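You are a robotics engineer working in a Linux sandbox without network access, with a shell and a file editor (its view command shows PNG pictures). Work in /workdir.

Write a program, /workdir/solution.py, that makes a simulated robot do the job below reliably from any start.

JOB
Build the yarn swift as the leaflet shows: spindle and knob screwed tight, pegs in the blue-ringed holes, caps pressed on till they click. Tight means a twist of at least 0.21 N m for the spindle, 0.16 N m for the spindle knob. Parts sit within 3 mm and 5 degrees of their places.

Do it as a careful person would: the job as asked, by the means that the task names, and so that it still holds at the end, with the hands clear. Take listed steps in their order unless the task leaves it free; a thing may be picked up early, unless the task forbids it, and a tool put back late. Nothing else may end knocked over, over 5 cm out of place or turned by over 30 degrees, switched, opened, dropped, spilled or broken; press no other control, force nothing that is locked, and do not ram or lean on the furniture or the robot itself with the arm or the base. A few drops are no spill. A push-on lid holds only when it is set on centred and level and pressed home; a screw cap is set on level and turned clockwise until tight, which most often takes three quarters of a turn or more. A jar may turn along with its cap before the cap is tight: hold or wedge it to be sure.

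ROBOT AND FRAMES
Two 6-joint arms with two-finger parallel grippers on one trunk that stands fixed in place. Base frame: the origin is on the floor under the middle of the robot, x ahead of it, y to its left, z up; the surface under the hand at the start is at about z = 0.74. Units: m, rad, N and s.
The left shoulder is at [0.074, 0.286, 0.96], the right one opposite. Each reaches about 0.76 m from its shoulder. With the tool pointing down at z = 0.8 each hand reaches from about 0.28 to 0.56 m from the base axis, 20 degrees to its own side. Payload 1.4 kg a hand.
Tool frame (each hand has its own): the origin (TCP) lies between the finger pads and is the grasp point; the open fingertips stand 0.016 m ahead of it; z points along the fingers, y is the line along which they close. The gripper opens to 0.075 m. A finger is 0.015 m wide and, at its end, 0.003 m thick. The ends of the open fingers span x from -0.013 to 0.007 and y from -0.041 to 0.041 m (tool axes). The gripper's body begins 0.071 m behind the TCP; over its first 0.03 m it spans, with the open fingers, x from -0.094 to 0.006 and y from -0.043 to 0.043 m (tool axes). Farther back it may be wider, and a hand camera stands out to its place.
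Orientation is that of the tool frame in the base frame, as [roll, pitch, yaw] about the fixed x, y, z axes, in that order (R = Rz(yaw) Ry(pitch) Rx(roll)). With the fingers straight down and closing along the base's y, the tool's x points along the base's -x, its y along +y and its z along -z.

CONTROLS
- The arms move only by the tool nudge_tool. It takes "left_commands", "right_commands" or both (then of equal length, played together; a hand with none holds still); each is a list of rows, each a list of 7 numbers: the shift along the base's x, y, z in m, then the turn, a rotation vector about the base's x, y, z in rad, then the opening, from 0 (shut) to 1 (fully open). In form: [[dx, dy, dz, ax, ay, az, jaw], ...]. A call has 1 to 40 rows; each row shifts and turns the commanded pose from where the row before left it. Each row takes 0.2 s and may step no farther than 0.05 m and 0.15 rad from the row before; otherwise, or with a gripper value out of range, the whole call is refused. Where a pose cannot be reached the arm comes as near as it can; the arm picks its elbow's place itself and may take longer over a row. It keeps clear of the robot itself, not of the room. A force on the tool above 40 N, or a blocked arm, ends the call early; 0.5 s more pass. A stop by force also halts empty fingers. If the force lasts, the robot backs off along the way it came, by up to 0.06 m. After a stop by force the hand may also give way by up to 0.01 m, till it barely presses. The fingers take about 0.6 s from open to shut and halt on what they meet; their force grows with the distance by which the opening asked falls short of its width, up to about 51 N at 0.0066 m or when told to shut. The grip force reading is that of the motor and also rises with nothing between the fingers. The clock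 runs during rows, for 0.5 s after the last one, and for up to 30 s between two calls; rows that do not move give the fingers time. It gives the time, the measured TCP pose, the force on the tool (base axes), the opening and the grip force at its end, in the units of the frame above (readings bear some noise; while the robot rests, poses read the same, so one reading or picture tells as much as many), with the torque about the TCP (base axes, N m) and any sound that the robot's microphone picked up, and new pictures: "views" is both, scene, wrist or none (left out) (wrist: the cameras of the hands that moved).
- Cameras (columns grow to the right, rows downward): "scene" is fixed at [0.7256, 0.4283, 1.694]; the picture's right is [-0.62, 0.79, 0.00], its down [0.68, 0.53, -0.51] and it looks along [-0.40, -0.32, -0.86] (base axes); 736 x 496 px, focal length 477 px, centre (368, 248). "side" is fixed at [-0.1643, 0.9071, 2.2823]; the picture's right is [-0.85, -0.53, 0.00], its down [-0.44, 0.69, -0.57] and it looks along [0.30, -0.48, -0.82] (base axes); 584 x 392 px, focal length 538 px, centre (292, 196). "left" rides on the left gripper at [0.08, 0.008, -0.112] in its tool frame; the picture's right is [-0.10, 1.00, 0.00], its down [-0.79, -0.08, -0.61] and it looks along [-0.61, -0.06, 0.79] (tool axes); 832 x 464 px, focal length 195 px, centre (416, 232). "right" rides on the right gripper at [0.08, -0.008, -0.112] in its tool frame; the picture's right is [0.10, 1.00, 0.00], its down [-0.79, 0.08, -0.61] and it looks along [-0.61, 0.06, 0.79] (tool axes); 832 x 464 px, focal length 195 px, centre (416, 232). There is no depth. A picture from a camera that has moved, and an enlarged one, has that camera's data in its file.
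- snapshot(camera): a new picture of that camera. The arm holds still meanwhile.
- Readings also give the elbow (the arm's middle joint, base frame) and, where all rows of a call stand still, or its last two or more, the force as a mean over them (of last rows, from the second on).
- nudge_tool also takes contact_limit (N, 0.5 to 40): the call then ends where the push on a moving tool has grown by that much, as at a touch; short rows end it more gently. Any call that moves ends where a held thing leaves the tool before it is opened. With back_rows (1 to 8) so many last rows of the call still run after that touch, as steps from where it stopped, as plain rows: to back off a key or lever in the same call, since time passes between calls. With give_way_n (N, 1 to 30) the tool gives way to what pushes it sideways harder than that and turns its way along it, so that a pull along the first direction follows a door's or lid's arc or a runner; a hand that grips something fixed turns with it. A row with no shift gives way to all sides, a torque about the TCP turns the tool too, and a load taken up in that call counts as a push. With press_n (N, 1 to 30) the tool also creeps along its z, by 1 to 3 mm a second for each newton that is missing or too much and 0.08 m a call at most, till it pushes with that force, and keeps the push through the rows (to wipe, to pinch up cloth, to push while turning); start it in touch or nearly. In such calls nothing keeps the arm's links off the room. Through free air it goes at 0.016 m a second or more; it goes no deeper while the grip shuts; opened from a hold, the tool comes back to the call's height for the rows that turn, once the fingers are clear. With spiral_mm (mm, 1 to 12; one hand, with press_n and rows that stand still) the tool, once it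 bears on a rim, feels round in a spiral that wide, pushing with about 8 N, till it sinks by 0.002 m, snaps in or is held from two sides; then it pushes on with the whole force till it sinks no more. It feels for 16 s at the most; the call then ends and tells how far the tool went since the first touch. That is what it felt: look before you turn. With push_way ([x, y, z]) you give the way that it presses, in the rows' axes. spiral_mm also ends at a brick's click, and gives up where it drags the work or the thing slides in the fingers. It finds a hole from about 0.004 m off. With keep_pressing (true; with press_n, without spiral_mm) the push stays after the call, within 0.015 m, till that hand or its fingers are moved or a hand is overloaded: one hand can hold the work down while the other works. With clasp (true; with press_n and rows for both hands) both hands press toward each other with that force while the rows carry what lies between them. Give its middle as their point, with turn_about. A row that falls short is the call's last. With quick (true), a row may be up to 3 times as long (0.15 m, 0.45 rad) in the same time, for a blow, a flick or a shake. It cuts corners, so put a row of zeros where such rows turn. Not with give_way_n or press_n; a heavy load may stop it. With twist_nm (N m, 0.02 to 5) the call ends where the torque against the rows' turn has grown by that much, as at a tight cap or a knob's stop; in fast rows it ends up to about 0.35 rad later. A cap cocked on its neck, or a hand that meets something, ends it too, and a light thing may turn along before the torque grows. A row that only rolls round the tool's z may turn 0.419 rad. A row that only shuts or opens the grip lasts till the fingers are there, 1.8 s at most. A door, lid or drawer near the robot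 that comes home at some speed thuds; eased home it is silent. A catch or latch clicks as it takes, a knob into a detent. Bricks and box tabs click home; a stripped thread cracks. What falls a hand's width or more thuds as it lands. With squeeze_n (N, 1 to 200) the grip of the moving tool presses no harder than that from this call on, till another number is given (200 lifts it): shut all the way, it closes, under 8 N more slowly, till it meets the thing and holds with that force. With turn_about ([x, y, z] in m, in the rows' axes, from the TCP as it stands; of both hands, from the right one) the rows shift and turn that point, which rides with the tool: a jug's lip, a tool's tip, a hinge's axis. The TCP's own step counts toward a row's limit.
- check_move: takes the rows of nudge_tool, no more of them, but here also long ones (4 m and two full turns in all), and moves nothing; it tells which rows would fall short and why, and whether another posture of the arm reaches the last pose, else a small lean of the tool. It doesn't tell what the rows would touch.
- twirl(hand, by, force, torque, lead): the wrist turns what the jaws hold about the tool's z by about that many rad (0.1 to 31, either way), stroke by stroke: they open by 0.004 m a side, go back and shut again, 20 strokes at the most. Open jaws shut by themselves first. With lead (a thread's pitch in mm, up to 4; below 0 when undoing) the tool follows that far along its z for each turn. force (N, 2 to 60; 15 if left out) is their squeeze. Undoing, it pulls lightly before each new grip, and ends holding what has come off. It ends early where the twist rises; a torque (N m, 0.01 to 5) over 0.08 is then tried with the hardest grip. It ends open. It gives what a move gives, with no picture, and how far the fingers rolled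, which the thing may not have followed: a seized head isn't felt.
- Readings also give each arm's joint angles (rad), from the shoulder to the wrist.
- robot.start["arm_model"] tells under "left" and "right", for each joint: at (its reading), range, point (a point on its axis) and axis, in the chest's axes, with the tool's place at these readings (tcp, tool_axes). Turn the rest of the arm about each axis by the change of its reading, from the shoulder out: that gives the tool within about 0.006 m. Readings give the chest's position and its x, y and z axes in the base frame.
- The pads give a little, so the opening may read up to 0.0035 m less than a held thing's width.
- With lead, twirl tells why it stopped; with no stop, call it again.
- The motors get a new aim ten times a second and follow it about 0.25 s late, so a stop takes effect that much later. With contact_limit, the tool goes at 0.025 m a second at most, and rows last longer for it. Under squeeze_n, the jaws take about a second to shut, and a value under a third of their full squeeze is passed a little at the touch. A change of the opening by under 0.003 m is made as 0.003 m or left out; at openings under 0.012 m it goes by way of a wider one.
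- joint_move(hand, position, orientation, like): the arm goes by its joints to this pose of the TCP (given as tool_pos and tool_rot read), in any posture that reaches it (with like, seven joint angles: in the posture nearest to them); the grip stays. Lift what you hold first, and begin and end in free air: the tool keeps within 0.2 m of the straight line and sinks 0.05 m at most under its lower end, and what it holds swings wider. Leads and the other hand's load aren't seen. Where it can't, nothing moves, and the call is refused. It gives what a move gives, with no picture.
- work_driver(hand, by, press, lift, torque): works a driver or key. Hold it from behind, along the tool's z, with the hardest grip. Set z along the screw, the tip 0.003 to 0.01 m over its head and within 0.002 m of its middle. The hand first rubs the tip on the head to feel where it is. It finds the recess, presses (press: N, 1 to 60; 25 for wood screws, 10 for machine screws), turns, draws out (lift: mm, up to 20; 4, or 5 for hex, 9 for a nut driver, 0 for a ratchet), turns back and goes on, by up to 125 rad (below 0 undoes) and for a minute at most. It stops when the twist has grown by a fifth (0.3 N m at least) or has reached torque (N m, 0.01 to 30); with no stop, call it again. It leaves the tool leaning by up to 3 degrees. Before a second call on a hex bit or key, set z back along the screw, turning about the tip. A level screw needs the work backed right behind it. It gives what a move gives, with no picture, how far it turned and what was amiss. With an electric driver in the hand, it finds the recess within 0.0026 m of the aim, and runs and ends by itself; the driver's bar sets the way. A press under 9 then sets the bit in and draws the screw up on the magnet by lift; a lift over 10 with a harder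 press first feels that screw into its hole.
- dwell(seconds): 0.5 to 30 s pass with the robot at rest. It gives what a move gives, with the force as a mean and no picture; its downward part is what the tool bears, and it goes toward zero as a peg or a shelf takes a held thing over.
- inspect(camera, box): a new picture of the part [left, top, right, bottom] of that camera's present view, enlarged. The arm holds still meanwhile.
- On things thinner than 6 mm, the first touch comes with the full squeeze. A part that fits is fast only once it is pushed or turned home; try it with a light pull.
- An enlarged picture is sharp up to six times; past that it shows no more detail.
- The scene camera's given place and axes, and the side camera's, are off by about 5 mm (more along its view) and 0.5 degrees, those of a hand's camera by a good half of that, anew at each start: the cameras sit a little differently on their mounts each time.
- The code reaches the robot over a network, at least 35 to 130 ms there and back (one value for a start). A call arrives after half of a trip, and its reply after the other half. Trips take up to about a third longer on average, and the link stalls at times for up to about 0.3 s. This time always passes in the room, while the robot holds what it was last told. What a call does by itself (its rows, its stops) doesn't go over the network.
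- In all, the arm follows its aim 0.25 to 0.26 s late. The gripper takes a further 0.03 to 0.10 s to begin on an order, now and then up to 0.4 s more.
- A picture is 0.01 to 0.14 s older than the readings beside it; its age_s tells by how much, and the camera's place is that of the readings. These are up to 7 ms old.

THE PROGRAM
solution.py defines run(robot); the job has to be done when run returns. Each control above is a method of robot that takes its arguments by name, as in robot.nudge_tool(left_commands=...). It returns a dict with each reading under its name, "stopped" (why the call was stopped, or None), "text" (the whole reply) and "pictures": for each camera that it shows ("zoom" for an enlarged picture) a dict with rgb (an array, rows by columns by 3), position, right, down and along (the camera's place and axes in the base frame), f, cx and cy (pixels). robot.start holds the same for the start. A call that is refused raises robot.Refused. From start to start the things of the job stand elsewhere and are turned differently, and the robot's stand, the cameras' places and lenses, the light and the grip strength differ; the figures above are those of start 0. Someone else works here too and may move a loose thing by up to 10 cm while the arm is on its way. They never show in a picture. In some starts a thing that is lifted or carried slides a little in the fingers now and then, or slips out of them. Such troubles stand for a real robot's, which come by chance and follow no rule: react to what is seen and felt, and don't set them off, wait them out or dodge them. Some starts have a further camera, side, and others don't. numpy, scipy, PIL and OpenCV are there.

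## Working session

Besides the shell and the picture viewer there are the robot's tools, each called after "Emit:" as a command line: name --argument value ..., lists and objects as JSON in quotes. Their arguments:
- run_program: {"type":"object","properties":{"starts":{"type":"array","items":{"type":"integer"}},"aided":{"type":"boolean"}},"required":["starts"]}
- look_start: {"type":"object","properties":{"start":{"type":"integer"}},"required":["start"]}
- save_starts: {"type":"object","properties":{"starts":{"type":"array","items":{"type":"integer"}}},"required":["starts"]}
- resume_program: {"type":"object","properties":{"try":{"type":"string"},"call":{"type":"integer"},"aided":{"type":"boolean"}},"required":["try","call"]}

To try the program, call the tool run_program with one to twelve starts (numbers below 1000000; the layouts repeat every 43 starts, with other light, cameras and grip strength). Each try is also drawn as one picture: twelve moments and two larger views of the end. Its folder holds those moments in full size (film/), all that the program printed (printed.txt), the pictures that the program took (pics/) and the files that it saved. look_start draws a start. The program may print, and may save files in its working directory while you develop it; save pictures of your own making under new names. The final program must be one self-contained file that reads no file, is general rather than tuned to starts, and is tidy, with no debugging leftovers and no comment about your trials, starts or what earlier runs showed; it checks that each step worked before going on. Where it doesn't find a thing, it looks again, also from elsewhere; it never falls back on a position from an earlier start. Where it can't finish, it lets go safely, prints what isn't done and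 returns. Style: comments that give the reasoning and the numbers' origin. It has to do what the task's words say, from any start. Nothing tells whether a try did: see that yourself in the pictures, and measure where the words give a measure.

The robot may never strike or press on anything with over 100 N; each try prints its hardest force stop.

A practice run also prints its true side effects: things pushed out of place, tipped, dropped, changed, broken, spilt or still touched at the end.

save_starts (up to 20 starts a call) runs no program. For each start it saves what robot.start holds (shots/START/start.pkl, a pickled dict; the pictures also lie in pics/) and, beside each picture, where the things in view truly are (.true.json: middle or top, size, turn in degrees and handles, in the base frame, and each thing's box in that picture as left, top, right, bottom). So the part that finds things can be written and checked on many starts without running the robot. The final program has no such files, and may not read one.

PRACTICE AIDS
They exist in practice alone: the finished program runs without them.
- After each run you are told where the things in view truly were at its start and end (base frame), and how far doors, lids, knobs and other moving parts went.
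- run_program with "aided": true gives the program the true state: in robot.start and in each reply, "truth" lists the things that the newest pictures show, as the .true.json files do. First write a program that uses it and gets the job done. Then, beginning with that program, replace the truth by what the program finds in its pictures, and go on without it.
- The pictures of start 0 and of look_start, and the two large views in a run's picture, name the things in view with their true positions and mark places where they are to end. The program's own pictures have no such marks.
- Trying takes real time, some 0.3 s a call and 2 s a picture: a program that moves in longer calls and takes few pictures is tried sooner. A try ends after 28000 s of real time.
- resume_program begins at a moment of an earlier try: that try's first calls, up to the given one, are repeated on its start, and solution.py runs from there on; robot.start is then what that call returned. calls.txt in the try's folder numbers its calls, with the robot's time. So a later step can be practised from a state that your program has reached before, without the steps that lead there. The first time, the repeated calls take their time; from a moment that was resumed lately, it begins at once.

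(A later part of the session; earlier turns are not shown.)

```bash
cd /workdir; cat src/g_bench.py src/h_survey.py
```

```text
# ---------------------------------------------------------------- looking and moving about the table

def clearance(movers, obstacle, enough):
    """The least distance between the movers and an obstacle, up to enough."""
    for mover in movers:
        if norm(mover.middle - obstacle.middle) - mover.shape.radius - obstacle.shape.radius < enough:
            T = inv(obstacle.T) @ mover.T
            enough = obstacle.shape.gap(apply(T, mover.shape.points), enough)
            enough = mover.shape.gap(apply(inv(T), obstacle.shape.points), enough) if enough > 0 else enough
    return enough


def room(movers, obstacles, enough):
    for obstacle in obstacles:
        enough = clearance(movers, obstacle, enough)
        if enough <= 0:
            break
    return enough


class Bench:
    """The arms and all that is known of the things on the table."""

    def __init__(self, robot):
        self.robot = robot
        self.left, self.right = self.arms = Arm(robot, "left"), Arm(robot, "right")
        self.stand = Body("stand", STAND, self.left.chest)
        self.cameras = {name: Body(name, T=camera_pose(data), cov=spread(6, 6, 0.6, 0.6))
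                        for name, data in robot.start["pictures"].items()} | {arm.side: arm.camera for arm in self.arms}
        self.frames = {name: Picture(data, self.cameras[name], []) for name, data in robot.start["pictures"].items()}
        self.things = []
        self.random = np.random.default_rng(0)

    def other(self, arm):
        return self.left if arm is self.right else self.right

    def picture(self, name, box=None):
        """A new picture from a hand's camera or a fixed one, whole or of an enlarged part."""
        if box is None:
            data = self.robot.snapshot(camera=name)["pictures"][name]
        else:
            data = self.robot.inspect(camera=name, box=box)["pictures"]["zoom"]
        robot = [self.stand]
        for arm in self.arms:
            robot += arm.outline(arm.q)[:3] if arm.side == name else arm.outline(arm.q)
            if arm.side == name:
                robot[-3].attach(arm.camera)
        return Picture(data, self.cameras[name], robot)

    def obstacles(self, arm, but=()):
        return [body for body in self.things if not any(body.rides_on(gone) for gone in (arm.camera, *but))] + [self.stand]

    def zoom(self, name, points, margin):
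        """An enlarged picture of the points and a margin (m) round them, or None if they are out of view."""
        wide = self.frames[name]
        pixels = wide.project(points)
        border = margin * wide.f / max(0.05, (np.mean(points, 0) - wide.camera.p) @ wide.camera.axis)
        low, high = pixels.min(0) - border, pixels.max(0) + border
        half = wide.size / 2 * np.clip(np.max((high - low) / wide.size), 1 / 6, 1)
        centre = np.clip((low + high) / 2, half, wide.size - half)
        return self.picture(name, [int(v) for v in (*(centre - half), *(centre + half))]) if wide.holds((low + high) / 2) else None

    def share(self, matches, body):
        """The matched share of a body and what can't spin on it; 1 if too little of them is in view to tell."""
        shares, counts = np.array([match for thing, match in matches.items()
                                   if thing is body or (thing.parent is body and thing.shape is not PALE_ARM)]).T
        return shares @ counts / counts.sum() if counts.sum() > (10 if body.shape.is_round else 40) else 1.0

    def reseat(self, arm, pictures, body):
        """Try the ways in which a body may have gone far and still match in part.

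        It may pivot or slide in the fingers, the cross may spin or rock by 4 degrees, and the base may be moved
        along a foot. Another pose is taken only if it matches well, and clearly better than the present one;
        a round part has nearly the same outline in several, so most is asked there.
        """
        if body is arm.held:
            turns = sorted(range(-90, 91, 15) if body.shape.is_round else range(-24, 25, 8), key=abs)
            slides = [0] if body.shape.radius < 0.05 else [0, -0.02, 0.02]
            starts = [turned(body.T @ pose((Z if body.shape.is_round else X) * slide), rot(arm.hand.T[:3, 1] * turn * DEG), apply(arm.hand.T, PAD))
                      for turn in turns for slide in slides]
            cov = 4 * body.play
        elif body.shape is PALE_ARM:
            level, cov = flat(body.p, yaw_of(body.T)), spread(0.3, 0.3, 1, 5)
            turns = sorted([*np.outer(range(-45, 46, 9), Z), 4 * X, -4 * X, 4 * Y, -4 * Y], key=norm)
            starts = [level @ pose(R=rot(turn * DEG)) for turn in turns]
        elif body.shape is PALE_FOOT:
            starts, cov = [body.T @ pose(way * slide) for way in (X, Y) for slide in np.arange(-0.1, 0.11, 0.02)], spread(10, 0.3, 0.1, 3)
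        else:
            return
        fitted, trials = [thing for thing in self.things if thing.rides_on(body)], []
        for T in [body.T, *starts]:
            body.put(T, cov)
            shares, counts = np.array([*fit(pictures, fitted, [body], self.things, (12, 6, 3, 1.5)).values()]).T
            score = (shares - (0.7 if body.shape.is_round else 0.5)) @ counts if trials else max((shares - 0.4) @ counts, 5)
            trials.append((score, body.local))
            if (shares - 0.75) @ counts > 10:
                break
        body.local = max(trials, key=lambda trial: trial[0])[1]

    def second_view(self, arm, points):
        """The points as the scene camera or the other hand's shows them, placed by what stands round them; or None."""
        robot = [self.stand, *self.left.outline(self.left.q), *self.right.outline(self.right.q)]
        around = np.vstack([points + 0.012 * way for way in (X, -X, Y, -Y, Z, -Z)])

        def worth(name):
            frame = self.frames[name]
            rays = around - frame.camera.p
            seen = (trace(robot, frame.camera.p, unit(rays))[0] > np.linalg.norm(rays, axis=1)) & frame.holds(frame.project(around), 10)
            return seen.mean() * frame.f / norm(rays[0]) * np.sin(angle(rays[0], around[0] - arm.camera.p))

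        picture = self.zoom(max(("scene", self.other(arm).side), key=worth), points, 0.06)
        if picture:
            picture.keep().camera.cov = spread(5, 5, 0.3, 0.3)
            still = [thing for thing in self.things if thing is not arm.held]
            shares, counts = np.array([*fit([picture], still, [picture.camera], self.things, (16, 8, 4, 2)).values()]).T
            picture.camera.cov = spread(5, 5, 0.3, 0.3)
            print(f"<{max(('scene', self.other(arm).side), key=worth)[0]} {shares @ counts / (counts.sum() + 30):.2f}", end=" ")  #dbg
            return picture if shares @ counts > 0.45 * (counts.sum() + 30) else None

    def look(self, arm, at, points):
        """Measure the hand's true pose and these bodies' poses in one fit, with the points enlarged.

        Where a body matches badly, the search is widened. One camera tells a small part's distance only to some
        millimetres, so a second one is asked where parts are to meet. Returns each body's matched share.
        """
        pictures = [self.picture(arm.side), *filter(None, [self.zoom(arm.side, points, 0.03)])]
        former, shares = [body.local for body in at], dict.fromkeys(at, 1)
        for reaches in ((6, 3, 1.5, 0.8), (20, 12, 6, 3, 1.5, 0.8)):
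            arm.place_bodies()
            for body, local in zip(at, former):
                body.local = local
            for body in at:
                if shares[body] < (0.7 if body.goal and body.shape is PALE_FOOT else 0.5):
                    self.reseat(arm, pictures, body)
                body.cov = body.play
            matches = fit(pictures, self.things, [arm.camera, *at], self.things, reaches)
            shares = {body: self.share(matches, body) for body in at}
            poor = [body for body in at if shares[body] < (0.7 if body is arm.held or body.shape is PALE_FOOT else 0.55)]
            if poor or len(at) == 1: shot(pictures, self.things, self.things, "look")  #dbg
            print(" ".join(f"{b.name} {shares[b]:.2f}/{matches[b][1]}" for b in at if shares[b] < 0.7 or b is arm.held), end=" ")  #dbg
            if not poor:
                break
        if len(at) > 1 and (second := self.second_view(arm, points)):
            before = {b: b.T for b in at}  #dbg
            arm.camera.cov = arm.expected[1]
            for body in at:
                body.cov = body.play
            fit([*pictures, second], self.things, [arm.camera, second.camera, *at], self.things, (10, 5, 2.5, 1.2, 0.8))
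            if arm.held: print(off(arm.held.T, before[arm.held]).split(" |")[0] + ")>", end=" ")  #dbg
            pictures.append(second)  #dbg
        if len(at) > 1: shot(pictures, self.things, self.things, "look")  #dbg
        arm.learn()
        return shares

    def travel(self, arm, goal):
        """Bring the arm to these readings by a way that keeps it and its load 15 mm from all else, or 5 mm at a pinch."""
        obstacles = self.obstacles(arm) + self.other(arm).outline(self.other(arm).q)
        load = [(body.shape, inv(arm.hand.T) @ body.T) for body in self.things if body.rides_on(arm.camera)]
        levers = np.array([0.55, 0.55, 0.45, 0.3, 0.25, 0.25 if load else 0.13])

        def room_at(q, enough):
            movers = arm.outline(q)[:3]
            return room(movers + [Body("load", shape, movers[0].T @ T) for shape, T in load], obstacles, enough)

        def raised(q, height):
            # Where straight up is out of reach, the whole arm is lifted about its shoulder.
            above = np.clip(arm.joints_for(shifted(arm.true_tcp(q), Z * height)), LOWEST + 0.1, HIGHEST - 0.1)
            return above if slack(above) > 0 else q - np.eye(6)[1] * height / levers[1]

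        def detours():
            yield []
            for height in (0.03, 0.06, 0.1, 0.15):
                yield [raised(arm.q, height), raised(goal, height)]
            yield [raised(arm.q, 0.06), PARKED * arm.mirror, raised(goal, 0.06)]
            for _ in range(100):
                heights = self.random.uniform(0, 0.15, 3)
                between = arm.q + (goal - arm.q) * self.random.uniform(0, 1, 6) + self.random.normal(0, 0.2, 6)
                yield [raised(arm.q, heights[0]), raised(between, heights[1]), raised(goal, heights[2])]

        # Where the way begins or ends close to something, the margin starts from there and grows after 4 cm.
        ends = [(q, room_at(q, 0.015) - 2 * MM) for q in (arm.q, goal)]
        for margin, growth in ((0.015, 0.15), (0.009, 0.08), (0.005, 0.03)):
            for vias in detours():
                path = [arm.q, *vias, goal]
                steps = np.vstack([np.linspace(a, b, int(norm((b - a) * levers) / 0.015) + 2) for a, b in zip(path, path[1:])])
                margins = np.min([gap + growth * (np.linalg.norm((steps - q) * levers, axis=1) - 0.04).clip(0) for q, gap in ends], 0)
                if all(slack(q) > -0.04 for q in vias) and all(
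                        room_at(steps[i], 0.016) >= min(margins[i], margin) for i in self.random.permutation(len(steps))):
                    # The goal is given twice more, so that the arm has come to rest when it is read.
                    arm.steer(path[1:] + [goal] * 2, 0.8 if load else 1.0)
                    return
        raise Trouble(f"no free way for the {arm.side} arm")


# ---------------------------------------------------------------- the survey

# Readings of the left arm (the right one mirrors them): folded out of the way with its camera on the middle
# of the table, and four views that cover its half of the table from 0.2 m above the pegs and turn every joint.
PARKED = np.array([0.95, -0.3, 1.85, 1.35, 0.85, 1.5])
VIEWS = np.array([[0.0, -0.25, 1.85, 1.2, 0, 0], [0.15, 0.3, 1.45, 1.2, 0.3, 1.5],
                  [-0.2, 0.25, 1.55, 1.25, -0.3, -1.5], [-0.8, 0.0, 1.75, 0.9, 0, 0.6]])


class Kit:
    """The parts of the swift, and the other things on the table."""

    def __init__(self):
        self.pale_foot, self.dark_foot = Body("pale foot", PALE_FOOT), Body("dark foot", DARK_FOOT)
        self.pale_arm, self.dark_arm = Body("pale arm", PALE_ARM), Body("dark arm", DARK_ARM)
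        self.spindle, self.bush, self.knob = Body("spindle", SPINDLE), Body("bush", BUSH), Body("knob", KNOB)
        self.pegs, self.caps = [Body("peg", PEG) for _ in range(4)], [Body("cap", CAP) for _ in range(4)]
        self.rack, self.rest, self.leaflet = Body("rack", FULL_RACK), Body("rest", REST), Body("leaflet", LEAFLET)


def park(bench, arm):
    if norm(arm.q - PARKED * arm.mirror) > 0.05:
        bench.travel(arm, PARKED * arm.mirror)


def find_table(picture):
    """The table lies where its mat takes in the most green, counted in squares of a centimetre."""
    grid = np.stack(np.meshgrid(np.arange(0, 1.4, 0.01), np.arange(-1.2, 1.2, 0.01), TABLE_TOP), -1)[:, :, 0]
    green = Evidence(picture, []).at(grid, COLOUR["mat"])[0].clip(-0.15)
    taken_in = cv2.boxFilter(green, -1, tuple(np.round(TABLE.solids[0].corners.max(0)[:2] * 200).astype(int)),
                             borderType=cv2.BORDER_CONSTANT)
    table = Body("table", TABLE, pose(grid.reshape(-1, 3)[taken_in.argmax()]), cov=spread(20, 0.3, 0.02, 0.5))
    if fit([picture], [table], [table, picture.camera], [table], (30, 15, 8, 4, 2))[table][0] < 0.3:
        raise Trouble("the table's edges weren't found")
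    return table


def tour(bench, arm, views, reaches):
    """Take a picture at each view and learn the arm's errors from it. Returns them, placed by all that was learnt."""
    stills = []
    for view in views:
        bench.travel(arm, view * arm.mirror)
        picture = bench.picture(arm.side)
        fit([picture], bench.things, [arm.camera], bench.things, reaches[2 * bool(stills):])
        arm.learn()
        stills.append((arm.q, picture.keep()))
    for q, picture in stills:
        picture.camera.put(arm.true_tcp(q) @ stepped(arm.mount, arm.error[MOUNT]), spread(4, 4, 0.6, 0.6))
    park(bench, arm)
    return [picture for _, picture in stills]


def other_views(bench, arm):
    return tour(bench, arm, VIEWS[1:] + bench.random.uniform(-0.15, 0.15, (3, 6)) * [2, 0.5, 0.5, 1, 1, 2], (12, 8, 5, 3, 2))


def find_groups(bench, pictures, groups, least):
    """Find what is missing of these groups, then fit all things and cameras together and drop the poor matches."""
    views = [Evidence(picture, bench.things) for picture in pictures]
    for group in groups:
        find(bench, views, [body for body in group if body not in bench.things])
    found = [body for group in groups for body in group if body in bench.things]
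    for picture in pictures:
        picture.camera.cov = spread(4, 4, 0.6, 0.6)
    matches = fit(pictures, bench.things, found + [picture.camera for picture in pictures], bench.things, (8, 5, 3, 2))
    print(' '.join(f'{b.name} {matches[b][0]:.2f}' for b in found))  #dbg
    for body in found:
        share, count = matches[body]
        if proof(body.shape, share) < least or count < 15:
            bench.things.remove(body)
    return [body for group in groups for body in group if body not in bench.things]


def survey(bench, kit):
    """The table, as the scene camera sees it, is the frame in which all else is measured."""
    for arm in bench.arms:
        park(bench, arm)
    pictures = [bench.picture("scene")]
    bench.things, kit.rack.shape = [find_table(pictures[0])], FULL_RACK
    for arm in bench.arms:
        pictures += tour(bench, arm, VIEWS, (80, 50, 30, 15, 8, 4, 2))

    def find_all(groups, needless=()):
        # The second round has better placed cameras; the later ones have new views as well.
        for number, least in enumerate((0.64, 0.6, 0.5, 0.35)):
            if number > 1:
                pictures.extend(picture for arm in bench.arms for picture in other_views(bench, arm))
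            missing = [body for body in find_groups(bench, pictures, groups, least) if not number or body not in needless]
            if not missing:
                return
        raise Trouble(f"the {missing[0].name} wasn't found")

    find_all([[kit.leaflet], [kit.rack], [kit.pale_foot, kit.pale_arm], [kit.dark_foot, kit.dark_arm], [kit.rest]], [kit.rest])
    kit.rack.shape = RACK
    for peg, hole in zip(kit.pegs, RACK_HOLES):
        peg.put(kit.rack.T @ pose(hole), spread(2, 1, 2, 2))
    bench.things += kit.pegs
    find_all([kit.caps, [kit.bush], [kit.spindle, kit.knob]])
```

```bash
cd /workdir; cat src/i_plan.py src/j_hands.py
```

```text
# ---------------------------------------------------------------- choosing grips and places

@functools.cache
def grips(shape):
    """Ways to hold a part: the hand's poses in its frame, and a cost for the less firm ones.

    A round part is taken at heights (mm) on its axis. A bar is taken just beside its notch, where the fingers
    clear the bar that crosses it, or farther out if need be; 9 or 4 mm deep; from its top or from a side.
    The hand may lean about the line between its pads.
    """
    options = []
    if shape.is_round:
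        heights = {SPINDLE: (10, 32), BUSH: (6,), KNOB: (16,), CAP: (10,), PEG: (80, 60)}[shape]
        for z, lean in itertools.product(heights, np.arange(-165, 181, 15) * DEG):
            # The fingertips stay 2.8 mm short of the part's far end, on which it may be standing.
            tips = 2.8 + 7.5 * abs(np.cos(lean)) + 6 * abs(np.sin(lean))
            z = max(z, tips) if np.cos(lean) > 0 else min(z, shape.high[2] / MM - tips)
            options.append((pose(Z * z * MM, rot(Y * lean) @ DOWN), 0))
            # A part that lies by a plate's edge may leave room for the fingers only 4 mm higher up.
            if abs(np.cos(lean)) < 0.75:
                options.append((options[-1][0] @ pose(-Z * 0.004), 1.5))
    else:
        section = shape.solids[0].corners.max(0) - shape.solids[0].middle
        for (x, cost), (roll, depth), lean in itertools.product(
                ((33, 0), (-46, 0.2), (60, 0.8), (-70, 1), (-100, 2.5)), ((0, 9), (0, 4), (90, 12), (-90, 12)), np.arange(-45, 46, 15) * DEG):
            top = section[1 if roll else 2]
            z = max(top - depth * MM, (2.8 + 7.5 * np.cos(lean) + 6 * abs(np.sin(lean))) * MM - top)
            options.append((pose(Z * section[2], rot(X * roll * DEG)) @ pose([x * MM, 0, z], rot(Y * lean) @ DOWN), cost + 0.8 * (depth < 5)))
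    holds, costs = np.array([pad @ pose(-PAD) for pad, _ in options]), np.array([cost for _, cost in options])
    # Nothing but the pads may meet the part.
    free = [room([Body("hand", hand_shape(round(width_of(shape, hold) / MM) + 3), hold)], [Body("part", shape)], 0.01) > 0.5 * MM for hold in holds]
    return holds[free], costs[free]


def width_of(shape, hold):
    """How wide the part is where the pads of this hold meet it."""
    if not shape.is_round:
        return np.ptp(shape.solids[0].corners[:, np.abs(hold[:3, 1]).argmax()])
    z = apply(hold, PAD)[2]
    return 2 * max([solid.corners[:, 1].max() for solid in shape.solids
                    if solid.corners[:, 2].min() < z + 5 * MM and solid.corners[:, 2].max() > z - 5 * MM], default=0)


def spins(shape):
    """The turns about its z that leave a part as it was, clockwise from above."""
    return np.array([flat(np.zeros(3), -a) for a in np.arange(0, 360, 15 if shape.is_round else 180) * DEG])


def nearest_spin(shape, goal, T):
    """Of the poses that are as good as the goal, the one nearest to T."""
    if shape.is_round:
        return pose(goal[:3, 3], swing(T[:3, 2], goal[:3, 2]) @ T[:3, :3])
    return max(goal @ spins(shape), key=lambda option: option[:3, 0] @ T[:3, 0])


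def on_mat(table, points, margin):
    return np.all(np.abs(apply(inv(table.T), points))[:, :2] < TABLE.high[:2] - margin)


def lowest(poses, corners):
    """The lowest corner's height at each pose, given a row of poses and a set of corners for each hold."""
    return np.einsum("hsj,hcj->hsc", poses[..., 2, :3], corners).min(-1) + poses[..., 2, 3]


class Stances:
    """Hand poses of one arm, a row of them for each hold, and what each costs.

    Reach and the height above the table are worked out for all at once. Room among the obstacles, on
    the way down from rise above as well, is slow to work out, so that is done only when asked.
    """

    def __init__(self, arm, poses, costs, widths, obstacles, rise, sides=(0.004,)):
        self.arm, self.poses, self.widths, self.obstacles, self.sides = arm, poses, widths, obstacles, sides
        self.low, self.high = arm.joints_for(poses), arm.joints_for(backed_off(poses, rise))
        ease = np.minimum(slack(self.low), slack(self.high))
        corners = np.array([hand_shape(round((width + 2 * sides[-1]) / MM)).corners for width in widths])
        above = lowest(poses, corners) - TABLE_TOP
        tilt = np.arccos(np.clip(-poses[..., 2, 2], -1, 1))
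        # Postures in which something went wrong are shunned.
        costs = costs + sum(3 * np.exp(-np.sum((self.low - q) ** 2, -1) / 0.3 ** 2) for q in arm.mishaps)
        self.costs = np.where((ease > 0.04) & (above > 0.8 * MM) & (tilt < 70 * DEG),
                              costs + 0.15 / np.abs(ease) + tilt ** 2 + 0.1 * self.low[..., 5] ** 2 + 1.5 * MM / np.abs(above), np.inf)
        self.openings = np.zeros(self.costs.shape)

    def check(self, hold, spin):
        """Add the costs of a hidden view and of a tight squeeze, with the jaws opened less widely if that helps.

        False if that was done before.
        """
        if self.openings[hold, spin] or self.costs[hold, spin] == np.inf:
            return False
        low, high, options = self.low[hold, spin], self.high[hold, spin], []
        for side in self.sides:
            opening, gap = min(FULL_OPENING, self.widths[hold] + 2 * side), 0.01
            for share in (0, 0.25, 0.6, 1):
                gap = gap if gap < 1 * MM else room(self.arm.outline(low + (high - low) * share, opening)[:3], self.obstacles, gap)
            options.append((4 * MM / gap - 0.4 + (self.sides[0] - side) / (3 * MM) if gap >= 1 * MM else np.inf, opening))
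            if options[-1][0] < 1.3:
                break
        cost, self.openings[hold, spin] = min(options)
        eye = (self.arm.true_tcp(high) @ self.arm.mount)[:3, 3]
        sight = apply(self.poses[hold, spin], PAD) + 0.02 * np.array([X, -X, Y, -Y]) - eye
        self.costs[hold, spin] += cost + 6 * np.mean(trace(self.obstacles, eye, unit(sight))[0] < np.linalg.norm(sight, axis=1) - 0.03)
        return True

    def best(self, hold=0):
        """The cheapest checked stance of a hold: its cost, the hand's pose and the opening."""
        while self.check(hold, spin := self.costs[hold].argmin()):
            pass
        return self.costs[hold, spin], self.poses[hold, spin], self.openings[hold, spin]

    def stroke(self, hold=0):
        """The longest run of neighbouring stances, up to 150 degrees, that are all free."""
        count = self.costs.shape[1]
        for spin in range(count):
            self.check(hold, spin)
        runs = [list(itertools.takewhile(lambda spin: self.costs[hold, spin] < 5, np.arange(first, first + 11) % count))
                for first in range(count)]
        return max(runs, key=lambda run: np.sum(1 / self.costs[hold, run] + 1))


class Goal:
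    """Where a part is to go: a pose on a target body, and the play that it has there.

    They first touch at the height entry above that; a thread or a snap holds the part up at the height
    catch. A screw is to be tightened to twist (N m).
    """

    def __init__(self, target, local, entry=0.0, catch=0.0, twist=0.0, play=None):
        self.target, self.local, self.entry, self.catch, self.twist, self.play = target, local, entry, catch, twist, play

    @property
    def T(self):
        return self.target.T @ self.local


class Plan:
    """The cheapest way to bring a part to its goal, setting it down on the way where one grip won't do.

    Setting down passes a part from hand to hand, turns it, or stands it up: let go within 20 degrees
    of a resting tilt, it rights itself. A bar would tip onto its side only beyond 59 degrees, so it is given 40.
    """

    def __init__(self, bench, body, goal):
        self.bench, self.body, self.shape, self.goal = bench, body, body.shape, goal
        self.holds, self.costs = grips(body.shape)
        self.obstacles = [thing for thing in bench.things if not thing.rides_on(body)] + [bench.stand]
        self.at_goal = [self.giving(arm, self.holds) for arm in bench.arms]
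        self.stops = []

    def stances(self, arm, poses, costs, holds, *more):
        return Stances(arm, poses, costs, [width_of(self.shape, hold) for hold in holds], self.obstacles, *more)

    def taking(self, arm, T):
        if self.shape.is_round:
            # This spin makes one pair of the stances close their fingers level.
            T = T @ flat(np.zeros(3), np.arctan2(T[2, 1], T[2, 0]))
        poses = T @ spins(self.shape) @ self.holds[:, None]
        askew = np.abs(poses[..., 2, 1])
        return self.stances(arm, poses, self.costs[:, None] + np.where(askew < 0.7, 3 * askew ** 2, np.inf), self.holds, 0.05, (0.007, 0.003))

    def giving(self, arm, holds):
        return self.stances(arm, self.goal.T @ spins(self.shape) @ holds[:, None], 0, holds, self.goal.entry + 0.015)

    def setting(self, arm, holds, T):
        level = T @ spins(self.shape) @ holds[:, None]
        if self.shape.is_round:
            options = [(level @ pose(R=rot(Y * lean * DEG)), 0.2, abs(lean) / (3 if self.shape is PEG else 12)) for lean in (0, -10, 10, -20, 20)]
        else:
            options = [(T @ spins(self.shape) @ pose(R=rot(X * roll * DEG)) @ holds[:, None], 0.8, abs(roll) / 10) for roll in (0, -40, 40)]
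        poses = np.hstack([poses for poses, _, _ in options])
        costs = np.hstack([np.where(np.abs(poses[..., 2, 1]) < askew, cost, np.inf) for poses, askew, cost in options])

        # Where the fingertips would meet the table first, the part may drop the last few millimetres.
        parts = poses @ np.linalg.inv(holds)[:, None]
        tips = np.array([hand_shape(round(width_of(self.shape, hold) / MM) + 8).corners for hold in holds])
        bottom = parts[..., 2, 3] + (parts[..., 2, :3] @ self.shape.corners.T).min(-1)
        drop = (bottom + 2 * MM - lowest(poses, tips)).clip(0)
        poses[..., :2, 3] += T[:2, 3] - parts[..., :2, 3]
        poses[..., 2, 3] += TABLE_TOP + drop - bottom
        return self.stances(arm, poses, costs + np.where(drop < 5 * MM, drop / (2.5 * MM), np.inf), holds, 0.04)

    def add_stops(self, count):
        """Draw resting poses on the open mat, at an easy distance from one of the arms, till there are so many."""
        bench, shape = self.bench, self.shape
        tilts = {SPINDLE: (0, 0, 105), KNOB: (0, 0, 90), CAP: (0, 0, 90), PEG: (90,)}.get(shape, (0,))
        for attempt in range(3000):
            if len(self.stops) >= count:
                break
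            turn = rot(Z * bench.random.uniform(0, 2 * np.pi)) @ rot(Y * bench.random.choice(tilts) * DEG)
            middle = bench.arms[attempt % 2].foot[:3, 3] + rot(Z * bench.random.uniform(-1.2, 1.2))[0] * bench.random.uniform(0.25, 0.55)
            middle[2] = TABLE_TOP - ((shape.corners - shape.middle) @ turn[2]).min()
            ghost = Body("ghost", shape, pose(middle - turn @ shape.middle, turn))
            margin = 0.05 - attempt * 1e-5
            if on_mat(self.obstacles[0], apply(ghost.T, shape.corners), margin) and room([ghost], self.obstacles[1:], margin) >= margin:
                self.stops.append((ghost.T, [self.setting(arm, self.holds, ghost.T) for arm in bench.arms],
                                   [self.taking(arm, ghost.T) for arm in bench.arms]))

    # A route is its cost and a chain of (stances, hold): taking, setting down, taking again, ..., giving.

    def route_by(self, takings, held):
        return min(((3 + cost + routes[hold][0], [(stances, hold)] + routes[hold][1]) for stances, routes in zip(takings, held)
                    for hold, cost in enumerate(stances.costs.min(1))), key=lambda route: route[0])

    def routes(self):
        """The best routes to the goal from each arm and hold, and from each stop."""
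        held = [[(cost, [(stances, hold)]) for hold, cost in enumerate(stances.costs.min(1))] for stances in self.at_goal]
        for _ in range(3):
            lying = [self.route_by(takings, held) for _, _, takings in self.stops]
            for (_, settings, _), (rest, chain) in zip(self.stops, lying):
                for stances, routes in zip(settings, held):
                    costs = stances.costs.min(1) + rest
                    for hold in np.flatnonzero(costs < [route[0] for route in routes]):
                        routes[hold] = costs[hold], [(stances, hold)] + chain
        return held, lying

    def search(self, best_route):
        """Check the route that seems best till it stays so; where it is dear, draw more stops and try again."""
        for count, content in ((0, 10), (20, 18), (50, 28), (100, 1000)):
            self.add_stops(count)
            while True:
                cost, chain = best_route()
                if cost > content:
                    break
                if not any([stances.check(hold, stances.costs[hold].argmin()) for stances, hold in chain]):
                    print(f"plan {self.body.name} {cost:.1f} stops {len(self.stops)}", [(st.arm.side[0], h, round(angle(st.poses[h, st.costs[h].argmin()][:3, 2], -Z) / DEG), round(st.costs[h].min(), 1).item()) for st, h in chain])  #dbg
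                    return chain[0]
        raise Trouble(f"no grip brings the {self.body.name} to its place")

    def first_grip(self):
        """The arm, the hand's pose and the opening with which to take the part from where it lies."""
        takings = [self.taking(arm, self.body.T) for arm in self.bench.arms]
        stances, hold = self.search(lambda: self.route_by(takings, self.routes()[0]))
        return stances.arm, *stances.best(hold)[1:]

    def any_stop(self, arm):
        """The hand's pose at which to set down what it holds, when nothing more is to be done with it."""
        self.add_stops(30)
        cost, hand, _ = min((self.setting(arm, arm.grasp[None], T).best() for T, _, _ in self.stops), key=lambda best: best[0])
        if cost == np.inf:
            raise Trouble(f"no place to set the {self.body.name} down")
        return hand

    def next_place(self, arm):
        """For the hold that the arm really has: the hand's pose to go to, and whether that is at the goal."""
        holds = arm.grasp[None]
        giving, settings = self.giving(arm, holds), []

        def best_route():
            settings.extend(self.setting(arm, holds, T) for T, _, _ in self.stops[len(settings):])
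            return min([(giving.costs.min(), [(giving, 0)])] + [
                (stances.costs.min() + rest, [(stances, 0)] + chain) for stances, (rest, chain) in zip(settings, self.routes()[1])],
                key=lambda route: route[0])

        stances, _ = self.search(best_route)
        return stances.best()[1], stances is giving


# ---------------------------------------------------------------- taking, carrying and setting down

def examine(bench, arm, body):
    """Measure a loose part from close by. False if it isn't about where it was thought to be."""
    others = [thing for thing in bench.things if not thing.rides_on(body)]
    pictures = [bench.picture(arm.side)]
    fit(pictures, others, [arm.camera], bench.things, (10, 5, 2.5, 1.2))
    arm.learn()
    near = apply(body.T, body.shape.corners) if body.shape.is_round else body.middle[None]
    pictures += filter(None, [bench.zoom(arm.side, near, 0.02 if body.shape.is_round else 0.06)])
    share, trial = settle(pictures, body.shape, body.T, spread(8, 5, 10, 5), others)
    print(f"examine {body.name} {share:.2f} {off(trial.T, body.T)} tilt {angle(trial.axis, Z) / DEG:.0f}")  #dbg
    shot(pictures, [trial], others + [trial], "ex")  #dbg
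    # Steel mirrors the mat and matches poorly, so less will do where the part lies just as was thought.
    if share < (0.35 if norm(trial.middle - body.middle) < 0.005 else 0.5):
        return False
    body.put(trial.T)
    body.play = trial.play
    return True


def draw_back(arm):
    if norm(arm.q - PARKED * arm.mirror) > 0.05:
        arm.rise(0.05)


def seek(bench, body):
    """Find a part that has moved, with all that rides on it: in what the cameras see now, then in ever more views."""
    print("seek", body.name)  #dbg
    for arm in bench.arms:
        draw_back(arm)
    if body.goal and review(bench, body)[body] > 0.6:
        return
    before, play = body.T, body.play
    riders = [thing for thing in bench.things if thing.rides_on(body) and thing is not body]
    bench.things = [thing for thing in bench.things if not thing.rides_on(body)]
    if body.parent or not riders:
        body.goal = None
    body.attach(None)
    pictures = [bench.picture(arm.side).keep() for arm in bench.arms] + [bench.picture("scene")]
    for least in (0.6, 0.55, 0.45, 0.35):
        if not find_groups(bench, pictures, [[body]], least):
            if riders:
                body.put(nearest_spin(body.shape, body.T, before))
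                body.play = play
                bench.things += riders
            return
        for arm in sorted(bench.arms, key=lambda arm: norm(arm.foot[:3, 3] - body.p)):
            park(bench, bench.other(arm))
            pictures += other_views(bench, arm)
    bench.things += [body, *riders]
    raise Trouble(f"the {body.name} wasn't found")


def square_up(arm):
    """The pads centre and square what they hold: it can only slide between them and turn about their line."""
    body, hand = arm.held, arm.hand.T
    across, pad = hand[:3, 1], apply(hand, PAD)
    if body.shape.is_round:
        turn = swing(body.axis, body.axis - across * (across @ body.axis))
    else:
        turn = swing(max((*body.T[:3, 1:3].T, *-body.T[:3, 1:3].T), key=lambda face: face @ across), across)
    T = turned(body.T, turn, pad)
    body.put(shifted(T, across * (across @ (pad - apply(T, body.shape.solids[0].middle)))))
    axes, lever = arm.hand.local[:3, :3], body.local[:3, 3] - apply(arm.hand.local, PAD)
    carry = np.block([[axes, np.cross(axes.T, lever).T], [np.zeros((3, 3)), axes]])
    body.play = carry @ np.diag([2.5 * MM, 1 * MM, 2.5 * MM, 0.6 * DEG, 3 * DEG, 0.6 * DEG]) ** 2 @ carry.T


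def look_in_hand(bench, arm, also=(), points=None):
    """Measure how the held part lies in the fingers, and where these other bodies are."""
    body = arm.held
    square_up(arm)
    before = body.local  #dbg
    shares = bench.look(arm, [body, *also], body.middle[None] if points is None else points)
    print(f"in hand {off(body.local, before)}", end=" ")  #dbg
    return shares


def grip(bench, plan):
    """Close the fingers on the part. Returns the arm that holds it, or None if it lay otherwise than was thought."""
    body = plan.body
    arm, hand, opening = plan.first_grip()
    hold = inv(body.T) @ hand
    park(bench, bench.other(arm))
    arm.opening = opening
    bench.travel(arm, arm.joints_for(backed_off(hand, 0.05)))
    for height in (0.022, 0):
        before = body.T
        if not examine(bench, arm, body):
            # It may only show badly from here.
            arm.mishaps.append(arm.joints_for(hand))
            raise Lost(body)
        body.put(nearest_spin(body.shape, body.T, before))
        hand = body.T @ hold
        stance = plan.stances(arm, hand[None, None], 0, [hold], height + 0.02, ((opening - width_of(body.shape, hold)) / 2,))
        if norm(body.middle - apply(before, body.shape.middle)) > 0.015 or stance.best()[0] == np.inf:
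            return None
        arm.line(backed_off(hand, height))
    if 1 * MM < norm(arm.hand.p - hand[:3, 3]) < 7 * MM:
        arm.line(hand)
    print(f"at grip {off(arm.hand.T, hand)}", end=" ")  #dbg
    if norm(arm.hand.p - hand[:3, 3]) < 5 * MM:
        arm.jaws(0)
    print(f"width {arm.width / MM:.1f}")  #dbg
    if arm.opening or abs(arm.width - width_of(body.shape, hold)) > 0.005:
        arm.mishaps.append(arm.joints_for(hand))
        arm.jaws(opening)
        arm.rise(0.05)
        return None
    body.attach(arm.camera)
    arm.held = body
    square_up(arm)
    return arm


def let_go(arm, target=None):
    """Open the jaws and rise clear. The part now lies loose, or rides on the target."""
    body, side = arm.held, arm.width
    body.attach(target)
    arm.held = None
    arm.jaws(side + 0.01)
    top = apply(body.T, body.shape.corners)[:, 2].max()
    arm.rise(np.clip(top - arm.hand.p[2] + 0.03, 0.04, 0.07))


def set_down(bench, arm, hand):
    """Stand the held part on the table, with the hand at this pose."""
    body = arm.held
    bench.travel(arm, arm.joints_for(shifted(hand, Z * 0.03)))
    look_in_hand(bench, arm)
    T = hand @ inv(arm.grasp)
    if not body.shape.is_round and angle(T[:3, 2], Z) < 20 * DEG:
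        hand = turned(hand, swing(T[:3, 2], Z), T[:3, 3])
    corners = np.vstack([apply(hand @ inv(arm.grasp), body.shape.corners), apply(hand, arm.hand.shape.corners) - Z * MM])
    hand = shifted(hand, Z * (TABLE_TOP - corners[:, 2].min()))
    arm.line(shifted(hand, Z * 0.006))
    for press in (0.7, 2, 3.5):
        arm.line(hand, 0.15, press)
        if arm.hand.p[2] < hand[2, 3] + 1.5 * MM:
            break
    print(f"set down {off(arm.hand.T, hand)}")  #dbg
    let_go(arm)
    if angle(body.axis, Z) < 48 * DEG:
        body.put(pose([*body.p[:2], TABLE_TOP], swing(body.axis, Z) @ body.T[:3, :3]))


def clear_hands(bench):
    """Set down what the hands hold, and fold the arms out of the way."""
    for arm in bench.arms:
        draw_back(arm)
        if arm.held:
            set_down(bench, arm, Plan(bench, arm.held, Goal(bench.things[0], np.eye(4))).any_stop(arm))
    for arm in bench.arms:
        park(bench, arm)


def fetch(bench, body, goal):
    """Bring the part to just above its goal, from wherever it is. Returns the arm that holds it."""
    if any(arm.held not in (None, body) for arm in bench.arms):
        clear_hands(bench)
    plan = Plan(bench, body, goal)
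    for _ in range(12):
        arm = next((arm for arm in bench.arms if arm.held is body), None) or grip(bench, plan)
        if arm:
            arm.rise(0.05)
            look_in_hand(bench, arm)
            hand, at_goal = plan.next_place(arm)
            if at_goal:
                bench.travel(arm, arm.joints_for(shifted(hand, Z * (goal.entry + 0.015))))
                return arm
            set_down(bench, arm, hand)
    raise Trouble(f"the {body.name} couldn't be brought to its place")
```

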